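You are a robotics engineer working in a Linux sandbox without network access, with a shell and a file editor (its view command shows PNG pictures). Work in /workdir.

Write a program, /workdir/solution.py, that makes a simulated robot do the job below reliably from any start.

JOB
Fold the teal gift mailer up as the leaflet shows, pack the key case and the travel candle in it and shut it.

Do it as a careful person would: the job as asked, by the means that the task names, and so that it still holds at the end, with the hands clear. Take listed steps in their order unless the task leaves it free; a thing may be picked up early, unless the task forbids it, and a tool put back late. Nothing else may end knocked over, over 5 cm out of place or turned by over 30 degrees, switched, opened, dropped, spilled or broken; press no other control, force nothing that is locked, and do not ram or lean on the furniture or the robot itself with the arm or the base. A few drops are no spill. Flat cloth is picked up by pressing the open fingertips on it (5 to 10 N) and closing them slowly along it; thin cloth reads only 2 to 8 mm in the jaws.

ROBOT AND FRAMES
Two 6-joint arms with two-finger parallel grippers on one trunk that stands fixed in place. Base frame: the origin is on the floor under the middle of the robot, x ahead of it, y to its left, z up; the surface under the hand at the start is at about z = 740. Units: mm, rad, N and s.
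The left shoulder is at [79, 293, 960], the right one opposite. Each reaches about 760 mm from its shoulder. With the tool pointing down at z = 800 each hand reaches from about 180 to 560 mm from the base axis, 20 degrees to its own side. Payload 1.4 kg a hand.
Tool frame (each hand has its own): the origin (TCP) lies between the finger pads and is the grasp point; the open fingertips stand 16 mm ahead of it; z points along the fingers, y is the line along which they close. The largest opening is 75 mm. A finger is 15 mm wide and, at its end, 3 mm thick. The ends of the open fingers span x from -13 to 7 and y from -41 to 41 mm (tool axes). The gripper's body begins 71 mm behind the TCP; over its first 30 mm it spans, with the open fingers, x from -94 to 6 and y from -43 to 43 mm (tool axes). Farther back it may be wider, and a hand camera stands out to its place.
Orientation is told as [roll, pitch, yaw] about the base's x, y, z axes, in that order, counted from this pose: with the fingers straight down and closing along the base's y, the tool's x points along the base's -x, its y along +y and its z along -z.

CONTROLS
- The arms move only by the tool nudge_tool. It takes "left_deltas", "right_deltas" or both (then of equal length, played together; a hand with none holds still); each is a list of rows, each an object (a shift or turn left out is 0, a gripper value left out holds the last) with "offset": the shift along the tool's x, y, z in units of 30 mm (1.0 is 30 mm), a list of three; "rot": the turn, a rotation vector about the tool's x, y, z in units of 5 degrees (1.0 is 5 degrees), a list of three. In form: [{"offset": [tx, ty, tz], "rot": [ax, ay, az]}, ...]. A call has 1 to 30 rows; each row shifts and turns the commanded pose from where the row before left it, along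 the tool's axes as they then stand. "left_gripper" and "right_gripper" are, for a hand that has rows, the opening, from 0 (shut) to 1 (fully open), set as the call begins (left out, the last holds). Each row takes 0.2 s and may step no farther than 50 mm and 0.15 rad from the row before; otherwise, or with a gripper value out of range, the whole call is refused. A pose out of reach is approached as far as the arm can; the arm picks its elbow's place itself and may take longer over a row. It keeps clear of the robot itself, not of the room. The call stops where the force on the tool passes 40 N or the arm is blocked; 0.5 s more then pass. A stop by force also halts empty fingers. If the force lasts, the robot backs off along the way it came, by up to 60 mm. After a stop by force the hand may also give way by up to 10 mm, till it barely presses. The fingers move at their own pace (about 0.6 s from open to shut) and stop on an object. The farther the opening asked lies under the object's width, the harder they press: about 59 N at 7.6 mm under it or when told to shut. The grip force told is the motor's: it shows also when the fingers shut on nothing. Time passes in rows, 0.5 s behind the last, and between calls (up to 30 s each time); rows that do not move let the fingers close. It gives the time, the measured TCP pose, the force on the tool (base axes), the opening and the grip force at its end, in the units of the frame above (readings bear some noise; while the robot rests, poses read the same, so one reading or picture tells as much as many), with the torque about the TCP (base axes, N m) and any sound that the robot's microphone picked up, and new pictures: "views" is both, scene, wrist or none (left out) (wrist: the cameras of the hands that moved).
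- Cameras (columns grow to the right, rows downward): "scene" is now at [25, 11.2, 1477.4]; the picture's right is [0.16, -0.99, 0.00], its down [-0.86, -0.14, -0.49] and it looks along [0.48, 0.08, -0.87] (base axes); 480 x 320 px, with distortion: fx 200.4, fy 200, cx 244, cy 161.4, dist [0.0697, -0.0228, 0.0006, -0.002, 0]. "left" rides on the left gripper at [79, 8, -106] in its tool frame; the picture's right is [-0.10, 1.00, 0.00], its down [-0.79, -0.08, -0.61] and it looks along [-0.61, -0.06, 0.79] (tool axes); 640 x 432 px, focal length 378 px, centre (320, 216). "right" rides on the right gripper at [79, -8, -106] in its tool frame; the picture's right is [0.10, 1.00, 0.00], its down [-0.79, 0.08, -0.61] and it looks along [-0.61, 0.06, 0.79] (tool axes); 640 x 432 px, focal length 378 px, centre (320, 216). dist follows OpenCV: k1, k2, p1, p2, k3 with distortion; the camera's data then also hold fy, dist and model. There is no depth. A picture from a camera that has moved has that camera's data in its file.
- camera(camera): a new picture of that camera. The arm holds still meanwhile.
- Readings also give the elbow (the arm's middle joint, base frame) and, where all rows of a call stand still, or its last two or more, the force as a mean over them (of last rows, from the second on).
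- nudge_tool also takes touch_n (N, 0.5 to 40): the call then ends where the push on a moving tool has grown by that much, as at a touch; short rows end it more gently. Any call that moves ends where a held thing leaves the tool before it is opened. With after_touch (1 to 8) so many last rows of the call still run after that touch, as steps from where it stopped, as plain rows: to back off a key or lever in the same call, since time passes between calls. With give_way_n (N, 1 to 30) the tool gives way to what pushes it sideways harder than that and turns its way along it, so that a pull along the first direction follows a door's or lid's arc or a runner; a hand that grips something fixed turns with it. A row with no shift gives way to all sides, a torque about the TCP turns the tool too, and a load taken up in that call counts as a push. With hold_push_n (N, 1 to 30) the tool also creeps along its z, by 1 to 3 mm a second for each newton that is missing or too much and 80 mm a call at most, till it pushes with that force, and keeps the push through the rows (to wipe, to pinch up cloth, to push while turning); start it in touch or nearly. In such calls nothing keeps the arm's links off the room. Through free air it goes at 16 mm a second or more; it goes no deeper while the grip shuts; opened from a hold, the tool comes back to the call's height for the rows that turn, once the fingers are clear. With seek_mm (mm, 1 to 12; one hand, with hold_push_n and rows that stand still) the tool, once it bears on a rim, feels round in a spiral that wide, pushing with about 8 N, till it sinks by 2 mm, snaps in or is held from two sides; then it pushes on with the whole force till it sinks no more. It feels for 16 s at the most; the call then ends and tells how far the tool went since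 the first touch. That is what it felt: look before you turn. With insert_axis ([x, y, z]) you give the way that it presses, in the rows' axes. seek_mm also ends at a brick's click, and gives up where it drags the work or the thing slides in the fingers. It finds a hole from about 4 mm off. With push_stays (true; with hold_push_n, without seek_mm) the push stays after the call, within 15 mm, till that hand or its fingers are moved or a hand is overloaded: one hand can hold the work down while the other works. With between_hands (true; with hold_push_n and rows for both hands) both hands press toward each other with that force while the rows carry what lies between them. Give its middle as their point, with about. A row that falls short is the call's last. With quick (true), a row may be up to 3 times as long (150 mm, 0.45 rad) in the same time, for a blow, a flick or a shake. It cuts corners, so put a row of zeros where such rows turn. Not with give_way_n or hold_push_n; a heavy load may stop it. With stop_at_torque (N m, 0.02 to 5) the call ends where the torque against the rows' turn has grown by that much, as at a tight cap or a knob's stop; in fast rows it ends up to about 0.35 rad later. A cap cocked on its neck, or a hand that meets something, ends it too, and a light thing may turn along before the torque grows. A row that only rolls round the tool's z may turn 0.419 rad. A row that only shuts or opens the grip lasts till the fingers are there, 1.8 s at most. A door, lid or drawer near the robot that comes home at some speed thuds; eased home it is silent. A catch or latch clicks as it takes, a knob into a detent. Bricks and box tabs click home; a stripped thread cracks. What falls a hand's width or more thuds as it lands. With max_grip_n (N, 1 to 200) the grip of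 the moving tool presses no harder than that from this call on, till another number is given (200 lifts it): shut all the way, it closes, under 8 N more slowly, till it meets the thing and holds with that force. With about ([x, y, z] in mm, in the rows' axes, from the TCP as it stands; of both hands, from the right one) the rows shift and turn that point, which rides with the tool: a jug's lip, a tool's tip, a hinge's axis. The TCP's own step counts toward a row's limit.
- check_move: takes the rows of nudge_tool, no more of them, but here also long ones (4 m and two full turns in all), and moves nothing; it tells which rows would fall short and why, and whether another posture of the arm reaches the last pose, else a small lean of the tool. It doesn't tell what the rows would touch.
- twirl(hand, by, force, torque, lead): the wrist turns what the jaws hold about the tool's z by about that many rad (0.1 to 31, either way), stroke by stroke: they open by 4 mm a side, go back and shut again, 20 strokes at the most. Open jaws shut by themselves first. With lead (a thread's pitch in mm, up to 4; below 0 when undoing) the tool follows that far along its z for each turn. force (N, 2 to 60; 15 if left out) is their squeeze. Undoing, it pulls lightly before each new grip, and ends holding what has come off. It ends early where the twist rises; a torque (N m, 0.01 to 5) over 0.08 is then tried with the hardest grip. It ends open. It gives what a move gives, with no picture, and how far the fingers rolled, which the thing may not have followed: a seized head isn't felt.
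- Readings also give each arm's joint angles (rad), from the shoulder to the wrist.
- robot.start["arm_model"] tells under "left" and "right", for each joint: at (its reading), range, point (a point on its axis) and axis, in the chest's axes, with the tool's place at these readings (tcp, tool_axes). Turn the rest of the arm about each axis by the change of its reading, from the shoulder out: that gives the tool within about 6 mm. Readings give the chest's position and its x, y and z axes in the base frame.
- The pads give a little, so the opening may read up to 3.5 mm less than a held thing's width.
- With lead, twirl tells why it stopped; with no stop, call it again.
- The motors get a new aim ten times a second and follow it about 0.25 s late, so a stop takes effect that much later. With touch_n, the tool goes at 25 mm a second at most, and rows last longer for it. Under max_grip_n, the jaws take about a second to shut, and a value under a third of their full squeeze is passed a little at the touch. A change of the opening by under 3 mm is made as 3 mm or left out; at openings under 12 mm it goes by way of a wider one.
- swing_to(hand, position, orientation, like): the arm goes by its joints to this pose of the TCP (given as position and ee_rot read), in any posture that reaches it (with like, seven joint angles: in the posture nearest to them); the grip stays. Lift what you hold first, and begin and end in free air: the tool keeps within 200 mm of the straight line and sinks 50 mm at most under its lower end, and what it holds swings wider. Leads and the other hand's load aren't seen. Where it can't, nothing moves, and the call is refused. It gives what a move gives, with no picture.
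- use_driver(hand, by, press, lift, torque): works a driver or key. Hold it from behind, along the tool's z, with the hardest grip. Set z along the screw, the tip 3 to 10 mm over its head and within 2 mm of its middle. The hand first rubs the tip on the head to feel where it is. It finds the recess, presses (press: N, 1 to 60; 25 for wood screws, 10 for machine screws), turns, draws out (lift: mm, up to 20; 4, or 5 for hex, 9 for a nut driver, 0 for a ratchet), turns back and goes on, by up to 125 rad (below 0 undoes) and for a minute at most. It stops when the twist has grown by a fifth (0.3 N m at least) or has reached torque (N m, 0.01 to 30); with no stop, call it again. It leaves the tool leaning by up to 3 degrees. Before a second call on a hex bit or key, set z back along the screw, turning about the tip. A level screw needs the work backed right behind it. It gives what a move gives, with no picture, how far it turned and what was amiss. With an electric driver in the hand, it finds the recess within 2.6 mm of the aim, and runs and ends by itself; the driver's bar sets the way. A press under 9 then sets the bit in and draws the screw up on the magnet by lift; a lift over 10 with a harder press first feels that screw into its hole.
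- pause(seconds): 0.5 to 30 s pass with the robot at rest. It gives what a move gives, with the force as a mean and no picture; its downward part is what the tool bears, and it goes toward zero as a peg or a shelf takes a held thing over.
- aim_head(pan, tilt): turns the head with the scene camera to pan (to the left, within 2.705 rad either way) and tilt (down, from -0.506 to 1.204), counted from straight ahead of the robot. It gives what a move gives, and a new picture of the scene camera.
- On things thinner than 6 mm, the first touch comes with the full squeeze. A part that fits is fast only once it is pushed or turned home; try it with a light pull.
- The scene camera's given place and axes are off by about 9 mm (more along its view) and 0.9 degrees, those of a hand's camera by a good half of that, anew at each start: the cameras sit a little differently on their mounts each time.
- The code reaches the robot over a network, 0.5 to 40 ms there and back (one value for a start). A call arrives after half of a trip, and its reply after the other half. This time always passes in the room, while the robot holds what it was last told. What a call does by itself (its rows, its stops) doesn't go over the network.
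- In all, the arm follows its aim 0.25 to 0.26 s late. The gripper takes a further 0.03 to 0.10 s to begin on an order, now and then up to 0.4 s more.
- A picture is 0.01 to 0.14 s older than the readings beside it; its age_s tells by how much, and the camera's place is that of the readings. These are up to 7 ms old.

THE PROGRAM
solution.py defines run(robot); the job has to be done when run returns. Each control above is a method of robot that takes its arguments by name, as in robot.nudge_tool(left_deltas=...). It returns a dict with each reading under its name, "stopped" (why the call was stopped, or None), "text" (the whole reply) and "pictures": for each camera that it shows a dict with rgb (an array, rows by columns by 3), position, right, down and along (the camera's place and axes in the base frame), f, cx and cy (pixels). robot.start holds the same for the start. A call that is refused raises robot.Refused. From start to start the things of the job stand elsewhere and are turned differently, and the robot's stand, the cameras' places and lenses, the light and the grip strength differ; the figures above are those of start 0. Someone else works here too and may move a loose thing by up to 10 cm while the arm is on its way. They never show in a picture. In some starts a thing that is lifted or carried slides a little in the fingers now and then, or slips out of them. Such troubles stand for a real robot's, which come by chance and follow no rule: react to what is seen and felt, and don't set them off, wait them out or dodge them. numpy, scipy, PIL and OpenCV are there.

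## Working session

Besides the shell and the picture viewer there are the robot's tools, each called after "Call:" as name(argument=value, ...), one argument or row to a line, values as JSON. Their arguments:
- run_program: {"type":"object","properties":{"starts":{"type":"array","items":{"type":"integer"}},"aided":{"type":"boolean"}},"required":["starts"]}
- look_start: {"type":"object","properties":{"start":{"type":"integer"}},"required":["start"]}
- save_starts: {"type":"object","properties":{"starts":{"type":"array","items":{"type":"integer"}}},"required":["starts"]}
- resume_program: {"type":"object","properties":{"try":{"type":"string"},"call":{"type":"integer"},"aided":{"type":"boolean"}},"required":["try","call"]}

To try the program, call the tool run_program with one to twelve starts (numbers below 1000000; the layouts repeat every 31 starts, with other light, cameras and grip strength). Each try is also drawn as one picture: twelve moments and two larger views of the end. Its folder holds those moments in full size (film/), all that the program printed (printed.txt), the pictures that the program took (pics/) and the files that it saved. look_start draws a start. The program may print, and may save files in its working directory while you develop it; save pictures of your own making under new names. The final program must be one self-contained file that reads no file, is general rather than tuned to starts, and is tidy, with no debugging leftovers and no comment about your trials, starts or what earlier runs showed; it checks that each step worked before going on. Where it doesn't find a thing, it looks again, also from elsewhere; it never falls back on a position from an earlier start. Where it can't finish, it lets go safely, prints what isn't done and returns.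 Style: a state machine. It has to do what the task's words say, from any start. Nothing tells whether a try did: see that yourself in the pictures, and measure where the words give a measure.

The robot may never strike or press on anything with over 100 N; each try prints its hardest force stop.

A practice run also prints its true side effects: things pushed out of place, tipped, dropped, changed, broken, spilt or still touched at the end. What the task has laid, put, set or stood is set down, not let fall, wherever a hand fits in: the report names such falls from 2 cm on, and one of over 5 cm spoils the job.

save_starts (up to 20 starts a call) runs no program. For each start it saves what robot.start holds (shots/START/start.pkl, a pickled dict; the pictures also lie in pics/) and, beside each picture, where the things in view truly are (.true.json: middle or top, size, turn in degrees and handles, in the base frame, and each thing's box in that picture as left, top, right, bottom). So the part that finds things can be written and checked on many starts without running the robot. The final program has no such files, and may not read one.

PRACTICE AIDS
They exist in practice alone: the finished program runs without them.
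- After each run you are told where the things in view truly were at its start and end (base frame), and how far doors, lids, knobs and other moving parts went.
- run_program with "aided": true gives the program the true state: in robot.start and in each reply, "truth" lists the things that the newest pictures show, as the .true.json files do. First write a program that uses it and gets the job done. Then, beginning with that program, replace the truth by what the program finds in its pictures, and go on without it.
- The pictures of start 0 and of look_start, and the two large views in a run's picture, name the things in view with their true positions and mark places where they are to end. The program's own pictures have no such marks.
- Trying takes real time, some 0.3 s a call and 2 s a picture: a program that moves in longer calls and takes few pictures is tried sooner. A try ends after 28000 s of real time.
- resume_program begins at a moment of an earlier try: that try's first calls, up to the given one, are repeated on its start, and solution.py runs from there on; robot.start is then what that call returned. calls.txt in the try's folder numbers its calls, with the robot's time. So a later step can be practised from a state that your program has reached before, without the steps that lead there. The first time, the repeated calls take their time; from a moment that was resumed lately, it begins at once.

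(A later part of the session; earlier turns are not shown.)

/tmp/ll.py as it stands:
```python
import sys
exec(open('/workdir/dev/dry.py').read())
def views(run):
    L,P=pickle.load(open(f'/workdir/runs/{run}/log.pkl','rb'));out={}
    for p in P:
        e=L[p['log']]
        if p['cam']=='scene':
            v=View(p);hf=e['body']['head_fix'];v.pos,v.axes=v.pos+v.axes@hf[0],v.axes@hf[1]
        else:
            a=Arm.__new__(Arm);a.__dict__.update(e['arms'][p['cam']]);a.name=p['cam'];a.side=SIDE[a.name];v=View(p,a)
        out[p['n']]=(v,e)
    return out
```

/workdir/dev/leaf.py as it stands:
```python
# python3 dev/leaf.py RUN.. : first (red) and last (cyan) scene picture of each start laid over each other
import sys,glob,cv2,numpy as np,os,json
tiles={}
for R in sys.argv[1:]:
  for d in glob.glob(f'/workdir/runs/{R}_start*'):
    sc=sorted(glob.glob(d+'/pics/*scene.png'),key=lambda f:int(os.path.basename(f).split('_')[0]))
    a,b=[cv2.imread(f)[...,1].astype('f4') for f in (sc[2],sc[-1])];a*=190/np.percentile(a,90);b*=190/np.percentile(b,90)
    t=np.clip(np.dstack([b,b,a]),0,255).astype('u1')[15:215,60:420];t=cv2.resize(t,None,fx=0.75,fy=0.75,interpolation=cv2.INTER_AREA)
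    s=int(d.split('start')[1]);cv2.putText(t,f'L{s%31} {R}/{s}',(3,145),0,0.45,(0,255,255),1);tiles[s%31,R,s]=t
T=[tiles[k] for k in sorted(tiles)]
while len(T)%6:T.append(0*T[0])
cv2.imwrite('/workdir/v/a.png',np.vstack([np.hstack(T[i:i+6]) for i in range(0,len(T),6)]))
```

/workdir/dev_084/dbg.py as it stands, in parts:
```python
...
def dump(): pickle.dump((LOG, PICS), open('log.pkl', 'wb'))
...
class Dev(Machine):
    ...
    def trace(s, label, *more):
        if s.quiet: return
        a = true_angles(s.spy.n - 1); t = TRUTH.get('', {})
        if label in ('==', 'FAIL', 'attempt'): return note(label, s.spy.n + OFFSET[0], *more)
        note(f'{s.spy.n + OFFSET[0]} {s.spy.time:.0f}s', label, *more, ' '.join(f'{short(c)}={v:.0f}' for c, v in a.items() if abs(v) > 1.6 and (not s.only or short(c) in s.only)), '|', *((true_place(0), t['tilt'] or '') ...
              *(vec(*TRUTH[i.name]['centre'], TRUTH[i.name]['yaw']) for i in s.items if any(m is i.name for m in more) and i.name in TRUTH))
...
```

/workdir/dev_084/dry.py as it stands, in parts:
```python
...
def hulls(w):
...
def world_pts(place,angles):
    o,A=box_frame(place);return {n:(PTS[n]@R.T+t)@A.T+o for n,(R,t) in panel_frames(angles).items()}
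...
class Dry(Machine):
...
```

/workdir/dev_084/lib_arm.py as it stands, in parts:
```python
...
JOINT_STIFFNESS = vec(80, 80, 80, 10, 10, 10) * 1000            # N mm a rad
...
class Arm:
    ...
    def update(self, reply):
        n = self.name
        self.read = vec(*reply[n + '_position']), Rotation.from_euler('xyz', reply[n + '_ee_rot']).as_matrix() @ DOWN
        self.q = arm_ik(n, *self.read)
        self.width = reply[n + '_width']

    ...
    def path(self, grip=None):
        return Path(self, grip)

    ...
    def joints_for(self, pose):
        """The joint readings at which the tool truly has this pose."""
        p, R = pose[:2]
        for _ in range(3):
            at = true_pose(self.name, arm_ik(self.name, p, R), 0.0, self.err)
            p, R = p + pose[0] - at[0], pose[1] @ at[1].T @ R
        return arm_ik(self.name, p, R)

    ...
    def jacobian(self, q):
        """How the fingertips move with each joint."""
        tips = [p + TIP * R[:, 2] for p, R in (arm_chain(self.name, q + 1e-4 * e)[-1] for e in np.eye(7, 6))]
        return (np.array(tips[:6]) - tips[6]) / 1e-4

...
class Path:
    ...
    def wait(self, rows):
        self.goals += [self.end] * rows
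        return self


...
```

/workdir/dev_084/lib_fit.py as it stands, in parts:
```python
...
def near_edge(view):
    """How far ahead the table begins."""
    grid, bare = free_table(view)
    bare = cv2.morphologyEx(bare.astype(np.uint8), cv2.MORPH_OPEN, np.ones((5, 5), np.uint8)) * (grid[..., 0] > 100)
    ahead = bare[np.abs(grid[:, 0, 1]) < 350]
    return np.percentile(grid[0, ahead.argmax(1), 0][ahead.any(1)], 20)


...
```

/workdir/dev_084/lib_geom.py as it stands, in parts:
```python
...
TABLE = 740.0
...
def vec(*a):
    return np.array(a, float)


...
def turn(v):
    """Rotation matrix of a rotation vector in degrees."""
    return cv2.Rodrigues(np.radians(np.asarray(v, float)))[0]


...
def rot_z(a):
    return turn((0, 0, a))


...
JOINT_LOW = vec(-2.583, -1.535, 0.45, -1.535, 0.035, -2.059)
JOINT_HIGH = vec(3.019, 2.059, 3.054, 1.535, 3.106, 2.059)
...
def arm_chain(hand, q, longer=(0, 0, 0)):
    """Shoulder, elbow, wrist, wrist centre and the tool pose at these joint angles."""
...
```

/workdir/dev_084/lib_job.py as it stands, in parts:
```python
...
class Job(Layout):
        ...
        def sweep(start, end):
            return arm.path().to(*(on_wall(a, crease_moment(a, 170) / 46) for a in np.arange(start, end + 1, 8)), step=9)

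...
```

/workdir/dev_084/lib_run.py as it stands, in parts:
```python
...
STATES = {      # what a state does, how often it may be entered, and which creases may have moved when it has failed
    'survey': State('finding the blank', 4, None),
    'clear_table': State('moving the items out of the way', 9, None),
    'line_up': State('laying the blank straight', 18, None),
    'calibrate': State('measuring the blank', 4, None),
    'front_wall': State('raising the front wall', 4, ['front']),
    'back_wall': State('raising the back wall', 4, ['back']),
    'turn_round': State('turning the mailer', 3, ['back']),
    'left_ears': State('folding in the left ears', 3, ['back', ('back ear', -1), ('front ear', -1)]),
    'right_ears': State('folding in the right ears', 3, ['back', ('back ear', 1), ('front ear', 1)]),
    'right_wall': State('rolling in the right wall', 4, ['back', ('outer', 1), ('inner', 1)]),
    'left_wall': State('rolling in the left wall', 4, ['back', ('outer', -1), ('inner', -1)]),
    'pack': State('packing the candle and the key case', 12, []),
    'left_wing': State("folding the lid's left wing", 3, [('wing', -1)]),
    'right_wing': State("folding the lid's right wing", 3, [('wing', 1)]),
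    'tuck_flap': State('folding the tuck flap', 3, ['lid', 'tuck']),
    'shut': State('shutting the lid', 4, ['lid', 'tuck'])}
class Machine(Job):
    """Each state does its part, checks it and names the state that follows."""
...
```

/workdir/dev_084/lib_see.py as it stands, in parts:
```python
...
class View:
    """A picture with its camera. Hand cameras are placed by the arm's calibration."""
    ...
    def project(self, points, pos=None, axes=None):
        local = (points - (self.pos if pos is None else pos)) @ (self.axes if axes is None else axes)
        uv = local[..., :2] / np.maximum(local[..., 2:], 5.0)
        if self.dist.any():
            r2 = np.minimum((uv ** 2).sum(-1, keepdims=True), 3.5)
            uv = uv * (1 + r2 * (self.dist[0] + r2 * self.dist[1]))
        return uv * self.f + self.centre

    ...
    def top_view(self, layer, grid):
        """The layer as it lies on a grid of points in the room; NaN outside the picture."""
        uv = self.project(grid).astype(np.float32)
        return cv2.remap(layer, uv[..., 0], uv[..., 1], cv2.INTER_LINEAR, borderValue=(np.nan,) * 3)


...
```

View /workdir/v/a.png

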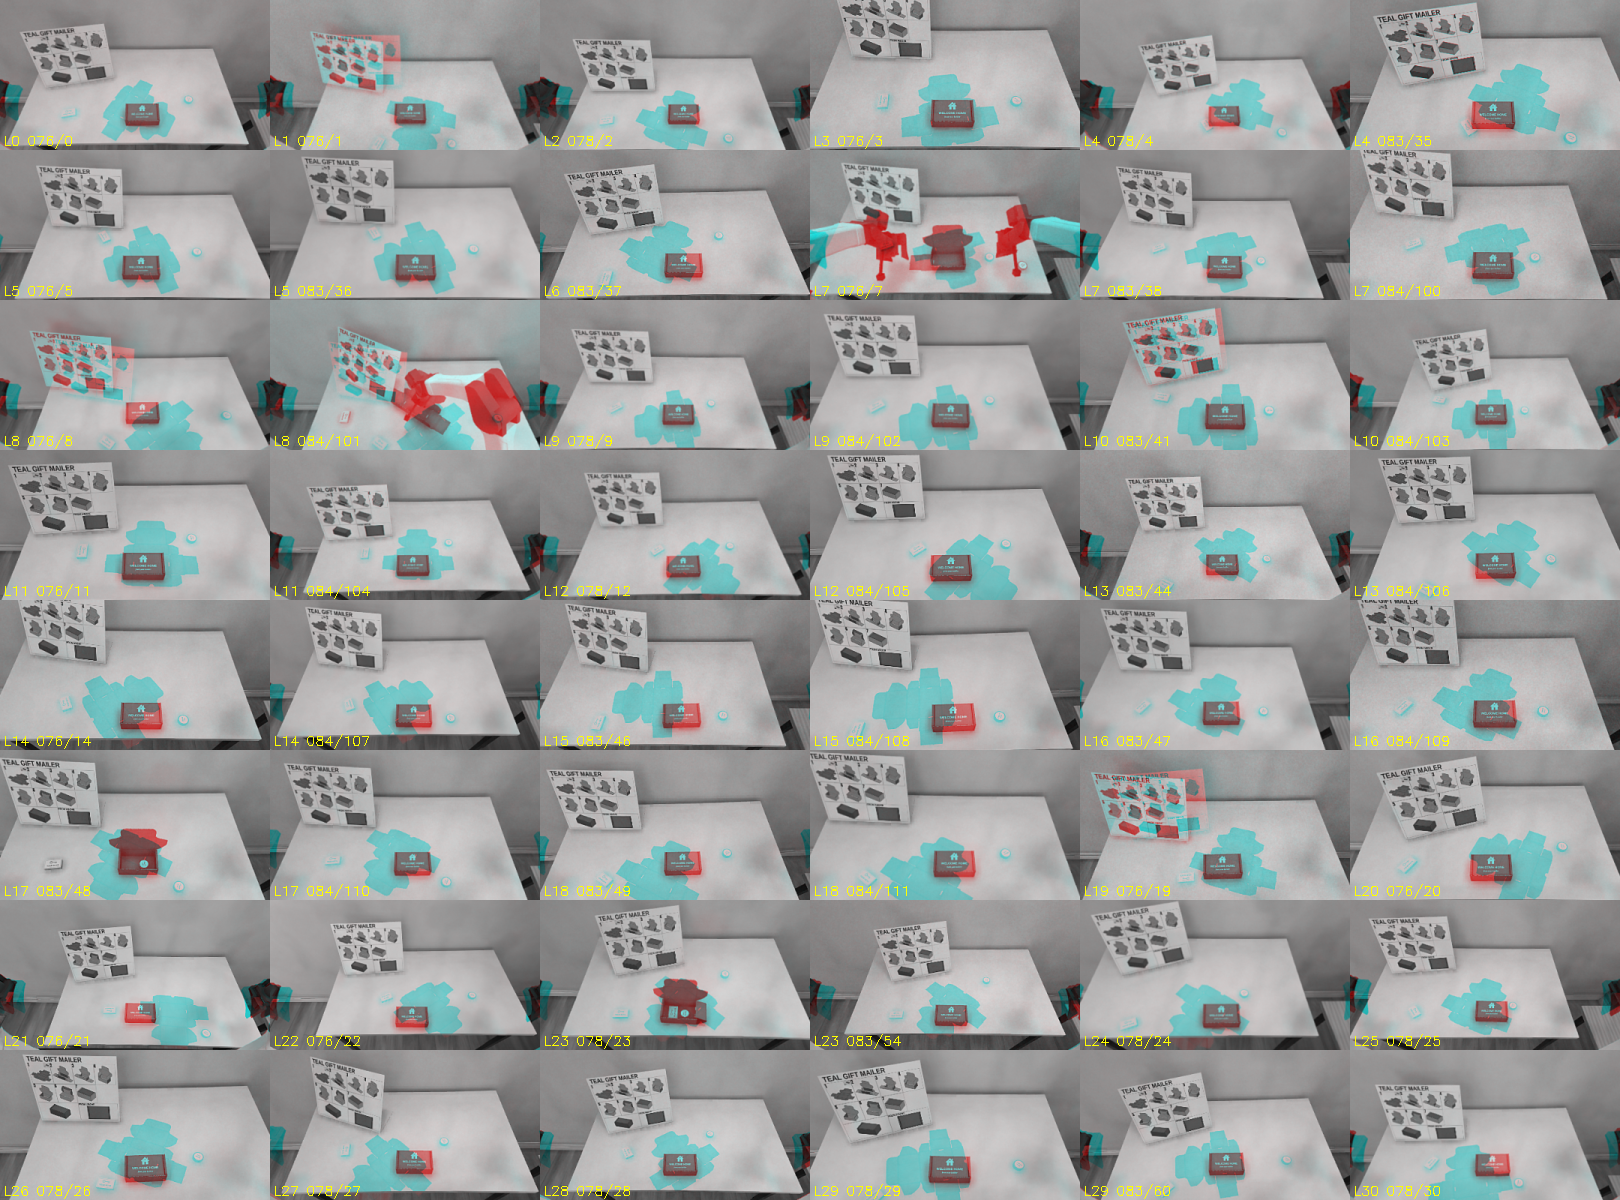

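```bash
cd /workdir; cat > dev/leafpose.py <<'EOF'
# pose of the leaflet in scene pictures (dev only)
import glob,json,os,sys
exec(open('/workdir/dev/dry.py').read())
def load(f):
    d=json.load(open(f[:-4]+'.json'));d['rgb']=cv2.imread(f)[...,::-1].copy();return View(d)
def scenes(d): return sorted(glob.glob(f'/workdir/runs/{d}/pics/*scene.png'),key=lambda f:int(os.path.basename(f).split('_')[0]))
def board(x,W,H,tilt,s,t):
    "x=(right bottom corner x,y, yaw); s from the right edge to the left, t up the board"
    R=rot_z(x[2]);return vec(x[0],x[1],TABLE)+np.multiply.outer(s*W,R[:,1])+np.multiply.outer(t*H,R@vec(np.sin(np.radians(tilt)),0,np.cos(np.radians(tilt))))
v0=load('/workdir/runs/084_start101/pics/062_scene.png')
C=np.array([(124.9,66.6),(230.6,75.1),(228.9,144.9),(143.1,140.3)])
f=least_squares(lambda x:(v0.project(board(x[:3],*x[3:],vec(1,0,0,1),vec(1,1,0,0)))-C).ravel(),vec(550,100,0,400,280,10))
DIM=f.x[3:]
S,T=np.meshgrid(np.linspace(1,0,100),np.linspace(1,0,70))
def rect(v,x): return v.top_view(v.red,board(x,*DIM,S,T))
TPL=rect(v0,f.x[:3])
def ncc(a,b):
    m=np.isfinite(a)&np.isfinite(b)&(a>0.0)
    return np.corrcoef(a[m],b[m])[0,1] if m.sum()>2000 else -1
def pose(v,guess=None):
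    from scipy.optimize import minimize
    TB=cv2.GaussianBlur(TPL,(0,0),3)
    if guess is None:
        guess=max(((x,y,a) for x in range(520,961,30) for y in range(-40,421,20) for a in (-10,5,20)),key=lambda x:ncc(cv2.GaussianBlur(rect(v,x),(0,0),3),TB))
    x=vec(*guess)
    for sg in (3,1):
        TB=cv2.GaussianBlur(TPL,(0,0),sg)
        r=minimize(lambda x:-ncc(cv2.GaussianBlur(rect(v,x),(0,0),sg),TB),x,method='Nelder-Mead',options=dict(initial_simplex=x+np.r_[np.zeros((1,3)),np.diag([20,15,6])]));x=r.x
    return x,-r.fun
if __name__=='__main__':
    print(f.x,f.fun);out={}
    for R_ in ('076','078','083','084'):
        for d in glob.glob(f'/workdir/runs/{R_}_start*'):
            s=int(d.split('start')[1])
            if s%31 not in out:
                v=load(scenes(os.path.basename(d))[2]);out[s%31]=(*pose(v),near_edge(v))
    pickle.dump(out,open('/workdir/dev/leaf.pkl','wb'))
    for k in sorted(out,key=lambda k:out[k][0][0]+0.6*out[k][0][1]):print(f'L{k}',out[k][0].round(),round(out[k][1],2),'edge',out[k][2],end=' | ')
EOF
time python3 dev/leafpose.py
```

```text
[537.2  68.6  -4.8 413.6 304.7  31.2] [ 0.1  0.6 -0.6 -0.6  0.7  0.9 -0.1 -0.8]
L8 [493.  48.  -9.] 0.98 edge 196.0 | L4 [661.  -3.  16.] 0.99 edge 196.0 | L30 [583. 135.   2.] 0.99 edge 196.0 | L19 [641.  49.  10.] 0.99 edge 196.0 | L10 [705. -58.  18.] 0.99 edge 212.0 | L1 [646.  51.   2.] 0.98 edge 196.0 | L20 [684.   4.  18.] 0.99 edge 260.0 | L11 [631. 103.   6.] 0.98 edge 260.0 | L2 [600. 159.   2.] 0.99 edge 204.0 | L29 [656.  70.  18.] 0.96 edge 212.0 | L5 [664.  86.  -1.] 0.99 edge 252.0 | L27 [638. 171. -19.] 0.98 edge 276.0 | L26 [687.  98.   1.] 0.99 edge 252.0 | L6 [701.  88.  14.] 0.99 edge 260.0 | L13 [702.  87.   6.] 0.99 edge 212.0 | L21 [742.  24.  11.] 0.98 edge 236.0 | L17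 [642. 197.  -1.] 0.99 edge 204.0 | L23 [785. -39.  15.] 0.99 edge 308.0 | L0 [682. 146.  13.] 0.99 edge 260.0 | L28 [752.  37.  16.] 0.97 edge 268.0 | L9 [678. 184.   2.] 0.96 edge 220.0 | L18 [658. 219.   2.] 0.99 edge 196.0 | L22 [772.  32.   6.] 0.99 edge 292.0 | L12 [733. 108.   4.] 0.99 edge 244.0 | L15 [709. 180.  -7.] 0.99 edge 268.0 | L7 [711. 180.  -5.] 0.99 edge 260.0 | L3 [772.  97.  -0.] 0.95 edge 276.0 | L16 [733. 176.   1.] 0.95 edge 212.0 | L14 [735. 177.  -7.] 0.99 edge 316.0 | L24 [811. 155.  21.] 0.99 edge 308.0 | L25 [805. 248.   9.] 0.89 edge 284.0 | 
real	0m41.290s
user	0m40.759s
sys	0m0.145s
```

```bash
cd /workdir && cat > /tmp/l5.py <<'EOF'
__name__='x'
exec(open('/workdir/dev/leafpose.py').read())
exec(open('/tmp/ll.py').read().split('\n',2)[2])
for run in ('076_start1','076_start8','083_start41','076_start19','078_start4','083_start35','078_start30','076_start20'):
    V=views(run);T_=open(f'/workdir/runs/{run}/trace.txt').read().split('\n')
    st=[(int(t.split()[1]),t.split()[2]) for t in T_ if t.startswith('==')]
    x=None;last=None;print(run,end=': ')
    for n,(v,e) in V.items():
        if v.arm or n<5: continue
        if not e['body']['head_fix'][0].any(): continue
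        y,q=pose(v,x)
        if q<0.93: continue
        x=y
        if last is None or np.abs(x-last).max()>7: print(n,[s for k,s in st if k<n][-1],x.round(),end=' | ');last=x
    print('work',e['job']['work_place'])
EOF
time python3 /tmp/l5.py
```

```text
076_start1: 23 clear_table [631.  41.   2.] | work [478. -30. 180.]
076_start8: 23 clear_table [482.  47.  -9.] | 46 line_up [528.  41.  -4.] | 50 line_up [521.  74.  -7.] | 54 line_up [520.  82.  -8.] | 225 pack [537. 172.  -9.] | 337 shut [565. 158.  -5.] | work [478. -30. 180.]
083_start41: 23 clear_table [709. -46.  17.] | 61 line_up [709. -16.  17.] | work [478. -30. 180.]
076_start19: 23 clear_table [640.  45.   9.] | work [478. -30. 180.]
078_start4: 23 clear_table [677.   8.  15.] | work [478. -30. 180.]
083_start35: 23 clear_table [679.   9.  15.] | work [478. -30. 180.]
078_start30: 23 clear_table [590. 139.   1.] | work [478. -30. 180.]
076_start20: 23 clear_table [699.  -0.  19.] | work [478. -30. 180.]
real	1m25.242s
user	1m24.418s
sys	0m0.783s
```

```bash
cd /workdir
sed -n 20,89p dev/dry.py | cut -c1-260; python3 - <<'EOF'
import cv2,glob,numpy as np,os
a=sorted(glob.glob('/workdir/runs/076_start8/pics/*right.png'))
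b=sorted(glob.glob('/workdir/runs/084_start101/pics/*right.png'))
ims=[cv2.imread(f)[::-1,::-1] for f in (a[-1],b[7])]
cv2.imwrite('/workdir/v/a.png',(255*(np.hstack(ims)/255.)**0.75).astype('u1'));print(a[-1],b[7])
EOF
```

```text
            c=ConvexHull(h)
            for s in c.simplices:
                for a,b in((0,1),(1,2),(0,2)):pts+=list(np.linspace(h[s[a]],h[s[b]],6))
        HC[w]=[ConvexHull(h).equations for h in H],np.unique(np.round(pts),axis=0)
    return HC[w]
PART=['tip','fing','tip','fing','rail','body','wrist','cam']
def gap(goal,w,pts):
    l=(pts-goal[0])@goal[1];d=[(l@e[:,:3].T+e[:,3]).max(1).min() for e in hulls(w)[0]];k=int(np.argmin(d));return d[k],PART[k]
def world_pts(place,angles):
    o,A=box_frame(place);return {n:(PTS[n]@R.T+t)@A.T+o for n,(R,t) in panel_frames(angles).items()}
class Fake:
    class Refused(Exception):pass
    def __init__(s):
        s.start=pickle.load(open('/workdir/shots/3/start.pkl','rb'))
class Dry(Machine):
    verbose=True
    def __init__(s,place,**angles):
        Machine.__init__(s,Fake());s.place=vec(*place);s.play=s.body.play=s.fake_play;s.body.settle=lambda*a,**k:None;s.t=0;s.body.pause=s.fake_pause;s.body.look=lambda*a:None
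        for a in s.arms:a.goal=Site(a).goal(330,300,140);a.q=a.joints_for(a.goal)
    def fake_pause(s,t):s.t+=t
    def trace(s,label,*m):
        if s.verbose:print('--',label,round(s.t))
    def look_over(s,*a,**k):pass
    def confirm(s,*a,**k):pass
    def fake_play(s,*paths,**o):
        n=max(1,*(len(p.goals) for p in paths));s.t+=0.2*n+0.5*np.ceil(n/30);W=world_pts(s.place,s.angles);out=[]
        for p in paths:
            p.wait(n-len(p.goals))
            if p.grip is not None:p.arm.width=max(p.grip,4.5*('max_grip_n' in o))
        G={a:[a.goal]*n for a in s.arms};G.update({p.arm:p.goals for p in paths})
        for p in paths:
            a=p.arm;Q=np.array([a.joints_for(g) for g in p.goals]);m=np.minimum(Q-JOINT_LOW,JOINT_HIGH-Q);k,j=np.unravel_index(m.argmin(),m.shape)
            t=f'{a.name[0].upper()}'
            if m.min()<0.15:t+=f' JOINT{j+1} {m.min():.2f}@{k}'
            C=[arm_chain(a.name,q+a.jacobian(q)@g[2]/JOINT_STIFFNESS)[-1] for q,g in zip(Q,p.goals)]
            for nm,at,top in (('WRISTX',(-44,0,-166.3),975),('CAMX',(79,0,-106),900)):
                wx=min([999]+[x[0] for x in (c[0]+c[1]@at for c in C) if x[2]<top])
                if wx<220:t+=f' {nm} {wx:.0f}'
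            low=min(((hulls(a.width)[1][hulls(a.width)[1][:,2]<-20]@g[1].T+g[0])[:,2].min()-TABLE) for g in p.goals)
            if low<22:t+=f' low {low:.0f}'
            for name,pts in W.items():
                if np.ptp(pts[:,2])<3 and pts[:,2].max()<TABLE+4:continue
                d=[gap(g,a.width,pts) for g in p.goals];k=int(np.argmin([x[0] for x in d]))
                if d[k][0]<9:t+=f' {short(name)}:{d[k][1]} {d[k][0]-1.3:.0f}@{k}'
            out.append(t)
        d=[min(gap(l,s.left.width,hulls(s.right.width)[1]@r[1].T+r[0])[0],gap(r,s.right.width,hulls(s.left.width)[1]@l[1].T+l[0])[0]) for l,r in zip(G[s.left],G[s.right])]
        wr=min(np.linalg.norm((l[0]-44*l[1][:,0]-166.3*l[1][:,2])-(r[0]-44*r[1][:,0]-166.3*r[1][:,2])) for l,r in zip(G[s.left],G[s.right]))
        if min(d)<70 or wr<170:out.append(f'HANDS {min(d):.0f}@{np.argmin(d)} wr {wr:.0f}')
        for p in paths:p.arm.goal=p.end;p.arm.q=p.arm.q_goal=p.arm.joints_for(p.end)
        if s.verbose:print(f'   n={n}',' | '.join(out))

SHOTS=[]
def draw(j,goals=None,label='',views=((0,15),(90,8),(0,89)),size=330,sc=0.72):
    """orthographic pictures (azimuth from the robot's side, elevation) of box and hands"""
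    o,A=box_frame(j.place);polys=[]
    for n,(R,t) in panel_frames(j.angles).items():
        P=(np.c_[PANELS[n][3],np.full(len(PANELS[n][3]),1.3)]@R.T+t)@A.T+o;polys.append((P,(120,110,20),True))
    for a,col in ((j.left,(60,60,220)),(j.right,(60,160,60))):
        g=(goals or {}).get(a,a.goal)
        for h in hand_hulls(a.width):polys.append((h@g[1].T+g[0],col,False))
    ims=[]
    for az,el in views:
        V=rot_z(az)@rot_y(el);im=np.full((size,size,3),255,'uint8');c=o+(0,0,90)
        for P,col,fill in polys:
            q=(P-c)@V;uv=np.round((np.c_[-q[:,1],-q[:,2]]*sc+size/2)*4).astype('i4')
            if not fill:uv=cv2.convexHull(uv)
            ov=im.copy();cv2.fillPoly(ov,[uv],col,shift=2);im=cv2.addWeighted(ov,0.13,im,0.87,0);cv2.polylines(im,[uv],True,col,1,cv2.LINE_AA,2)
        ims.append(im)
    im=np.vstack(ims);cv2.putText(im,label,(3,14),0,0.5,(0,0,0),1);SHOTS.append(im)
def save_shots():cv2.imwrite('/workdir/v/a.png',np.hstack(SHOTS))
/workdir/runs/076_start8/pics/370_right.png /workdir/runs/084_start101/pics/082_right.png
```

View /workdir/v/a.png

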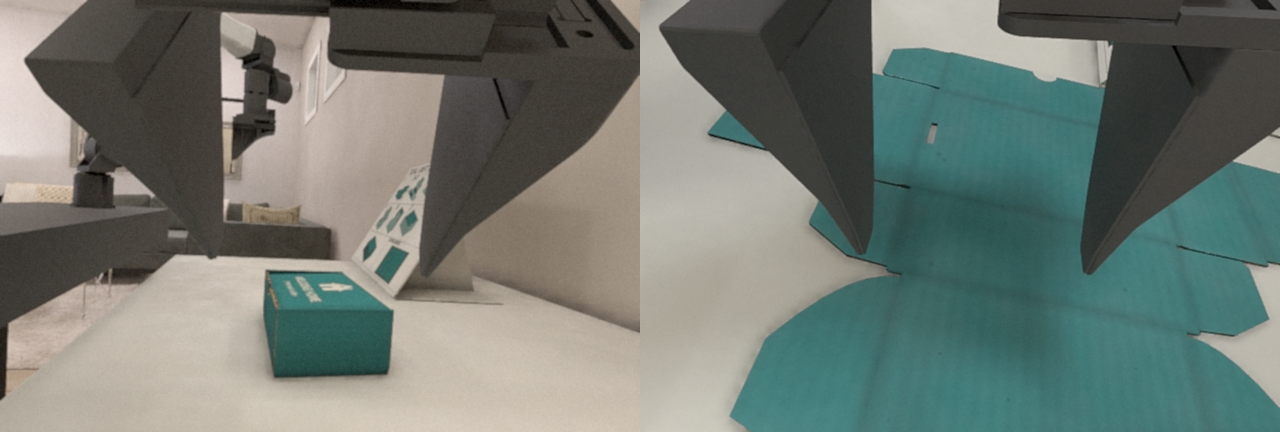

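```bash
cd /workdir && cat > dev/sweep.py <<'EOF'
# dry run of the states from front_wall on: points swept by hands and mailer, per state; clearance to the leaflet
exec(open('/workdir/dev/dry.py').read())
def leaf_gap(pts,x,depth=215):
    l=(pts-vec(x[0],x[1],TABLE))@rot_z(x[2]);a=np.radians(31)
    d=np.stack([np.maximum(l[:,2]*np.sin(a)-l[:,0]*np.cos(a),np.maximum(l[:,0]-depth,l[:,2]-265)),np.maximum(-l[:,1],l[:,1]-414)],1)
    return np.where((d>0).all(1),np.linalg.norm(d,axis=1),d.max(1))
class Sweep(Dry):
    verbose=False
    def __init__(s,place):
        Dry.__init__(s,place);s.swept={};s.state=None;s.worst={};s.fit_box=lambda*a:True;s.body.allows=lambda*a,**k:True;s.last=vec(*place)
    def add(s,key,p): s.swept.setdefault((s.state,key),[]).append(p[(p[:,0]>430)&(p[:,1]>-130)])
    def fake_play(s,*paths,**o):
        for p in paths:
            a=p.arm;p.wait(max(0,1-len(p.goals)))
            if p.grip is not None:a.width=max(p.grip,4.5*('max_grip_n' in o))
            Q=np.array([a.joints_for(g) for g in p.goals]);m=np.minimum(Q-JOINT_LOW,JOINT_HIGH-Q).min()
            C=[arm_chain(a.name,q+a.jacobian(q)@g[2]/JOINT_STIFFNESS)[-1] for q,g in zip(Q,p.goals)]
            body=min(min([999]+[x[0] for x in (c[0]+c[1]@at for c in C) if x[2]<top]) for at,top in (((-44,0,-166.3),975),((79,0,-106),900)))
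            w=s.worst.setdefault((s.state,a.name[0]),[9,999]);w[0]=min(w[0],m);w[1]=min(w[1],body)
            for g in p.goals[::2]+p.goals[-1:]:s.add(a.name[0],hulls(a.width)[1][::2]@g[1].T+g[0])
            a.goal=p.end;a.q=a.q_goal=Q[-1]
        s.add('box',np.concatenate([v[::5] for v in world_pts(s.place,s.angles).values()]))
    def go(s,*states):
        for st in states:
            s.state=st;s.body.clicks+=1
            if st.endswith('_wall') and st[:4] in('left','righ'):s.clicks_before=-1;s.press_side=lambda a,f=Machine.press_side:(setattr(s.body,'clicks',s.body.clicks+1),f(s,a))
            getattr(s,st)()
        s.swept={k:np.concatenate(v) for k,v in s.swept.items()};return s
    def gaps(s,x,below=20): return {k:g for k,p in s.swept.items() if len(p) for g in [leaf_gap(p,x).min()] if g<below}
ALL=[k for k in list(STATES)[list(STATES).index('front_wall'):] if k in ('front_wall','back_wall','turn_round','left_ears','right_ears','right_wall','left_wall','left_wing','right_wing','tuck_flap','shut')]
EOF
cat > /tmp/l6.py <<'EOF'
exec(open('/workdir/dev/sweep.py').read())
LF=pickle.load(open('/workdir/dev/leaf.pkl','rb'));cache={}
fix={8:(482,47,-9),1:(631,41,2),19:(640,45,9),4:(678,8,15),10:(709,-46,17),20:(699,0,19),30:(590,139,1)}
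for k in sorted(LF):
    x=fix.get(k,LF[k][0]);x0=max(478,LF[k][2]+168)
    if x0 not in cache:cache[x0]=Sweep((x0,-30,180)).go(*ALL)
    g=cache[x0].gaps(x)
    if g:print(f'L{k}',np.round(x),*(f'{a}/{b}:{v:.0f}' for (a,b),v in g.items()))
print(*(f'{a}/{b}:{v[0]:.2f},{v[1]:.0f}' for (a,b),v in cache[478].worst.items()))
EOF
time python3 /tmp/l6.py
```

```text
L1 [631  41   2] front_wall/box:18
L4 [678   8  15] front_wall/box:-5 back_wall/box:-5 turn_round/box:-5
L8 [482  47  -9] front_wall/l:-4 front_wall/box:-45 back_wall/box:-1 turn_round/box:-1 left_ears/box:10 left_ears/l:-34 right_ears/box:10 right_wall/box:10 left_wall/box:10 left_wing/box:10 right_wing/box:10 tuck_flap/box:-33 shut/l:-49
L10 [709 -46  17] front_wall/box:4 back_wall/box:4 turn_round/box:4
L20 [699   0  19] front_wall/box:7 back_wall/box:7 turn_round/box:7
front_wall/r:0.65,283 front_wall/l:0.58,309 back_wall/r:0.57,317 back_wall/l:0.51,229 turn_round/l:0.68,999 turn_round/r:0.81,301 left_ears/r:0.88,255 left_ears/l:0.39,224 right_ears/l:0.88,255 right_ears/r:0.39,224 right_wall/l:0.30,255 right_wall/r:0.62,208 left_wall/r:0.14,255 left_wall/l:0.14,262 left_wing/r:0.28,203 left_wing/l:0.19,261 right_wing/l:0.58,203 right_wing/r:0.42,261 tuck_flap/l:0.56,214 tuck_flap/r:0.14,347 shut/r:0.10,231 shut/l:0.14,344
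real	0m6.606s
user	0m6.593s
sys	0m0.103s
```

```bash
cd /workdir
cat > /tmp/l7.py <<'EOF'
exec(open('/workdir/dev/sweep.py').read())
L8=(482,47,-9)
def rep(j,t):
    print(t,'|',*(f'{a}/{b}:{v:.0f}' for (a,b),v in j.gaps(L8,25).items()),'| worst',*(f'{a}/{b}:{v[0]:.2f},{v[1]:.0f}' for (a,b),v in j.worst.items() if v[0]<0.35 or v[1]<222))
for x0,y0 in ((478,-70),(478,-100),(478,-120),(465,-100),(465,-120)):
    rep(Sweep((x0,y0,180)).go('front_wall','back_wall'),(x0,y0))
def start2():
    j=Sweep((*FRONT_ON,-90));j.angles.update(front=82,back=80);return j
for FRONT_ON in ((420,-40),(412,-40),(420,-80),(412,-80)):
    rep(start2().go(*ALL[3:-2]),FRONT_ON)
EOF
time python3 /tmp/l7.py
```

```text
(478, -70) | front_wall/l:-10 front_wall/box:-5 | worst back_wall/l:0.11,231
(478, -100) | front_wall/l:-1 front_wall/box:24 | worst back_wall/l:-0.20,232
(478, -120) | front_wall/l:5 | worst back_wall/r:0.31,316 back_wall/l:-0.20,232
(465, -100) | front_wall/l:3 | worst back_wall/l:-0.20,220
(465, -120) | front_wall/l:16 | worst back_wall/r:0.33,303 back_wall/l:-0.20,220
(420, -40) | left_ears/box:9 left_ears/l:-39 right_ears/box:9 right_wall/l:13 right_wall/box:9 left_wall/box:9 left_wing/box:9 right_wing/box:9 | worst right_wall/r:0.63,208 left_wall/r:0.11,254 left_wall/l:0.14,263 left_wing/r:0.29,199 left_wing/l:0.19,261 right_wing/l:0.72,207
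(412, -40) | left_ears/box:16 left_ears/l:-33 right_ears/box:16 right_wall/l:20 right_wall/box:16 left_wall/box:16 left_wing/box:16 right_wing/box:16 | worst left_ears/l:0.39,216 right_ears/r:0.34,216 right_wall/r:0.60,200 left_wall/r:0.10,247 left_wall/l:0.14,256 left_wing/r:0.29,192 left_wing/l:0.19,253 right_wing/l:0.70,200 right_wing/r:0.33,253
(420, -80) | left_ears/box:9 left_ears/l:-45 right_ears/box:9 right_wall/l:7 right_wall/box:9 left_wall/box:9 | worst right_wall/r:0.59,208 left_wall/r:-0.06,253 left_wall/l:0.14,264 left_wing/r:0.31,194 left_wing/l:0.19,261 right_wing/l:0.78,210 right_wing/r:0.32,261
(412, -80) | left_ears/box:16 left_ears/l:-38 right_ears/box:16 right_wall/l:14 right_wall/box:16 left_wall/box:16 | worst left_ears/l:0.45,216 right_ears/r:0.34,216 right_wall/r:0.57,200 left_wall/r:-0.07,246 left_wall/l:0.14,257 left_wing/r:0.31,187 left_wing/l:0.19,253 right_wing/l:0.77,203 right_wing/r:0.30,253
real	0m10.107s
user	0m9.777s
sys	0m0.197s
```

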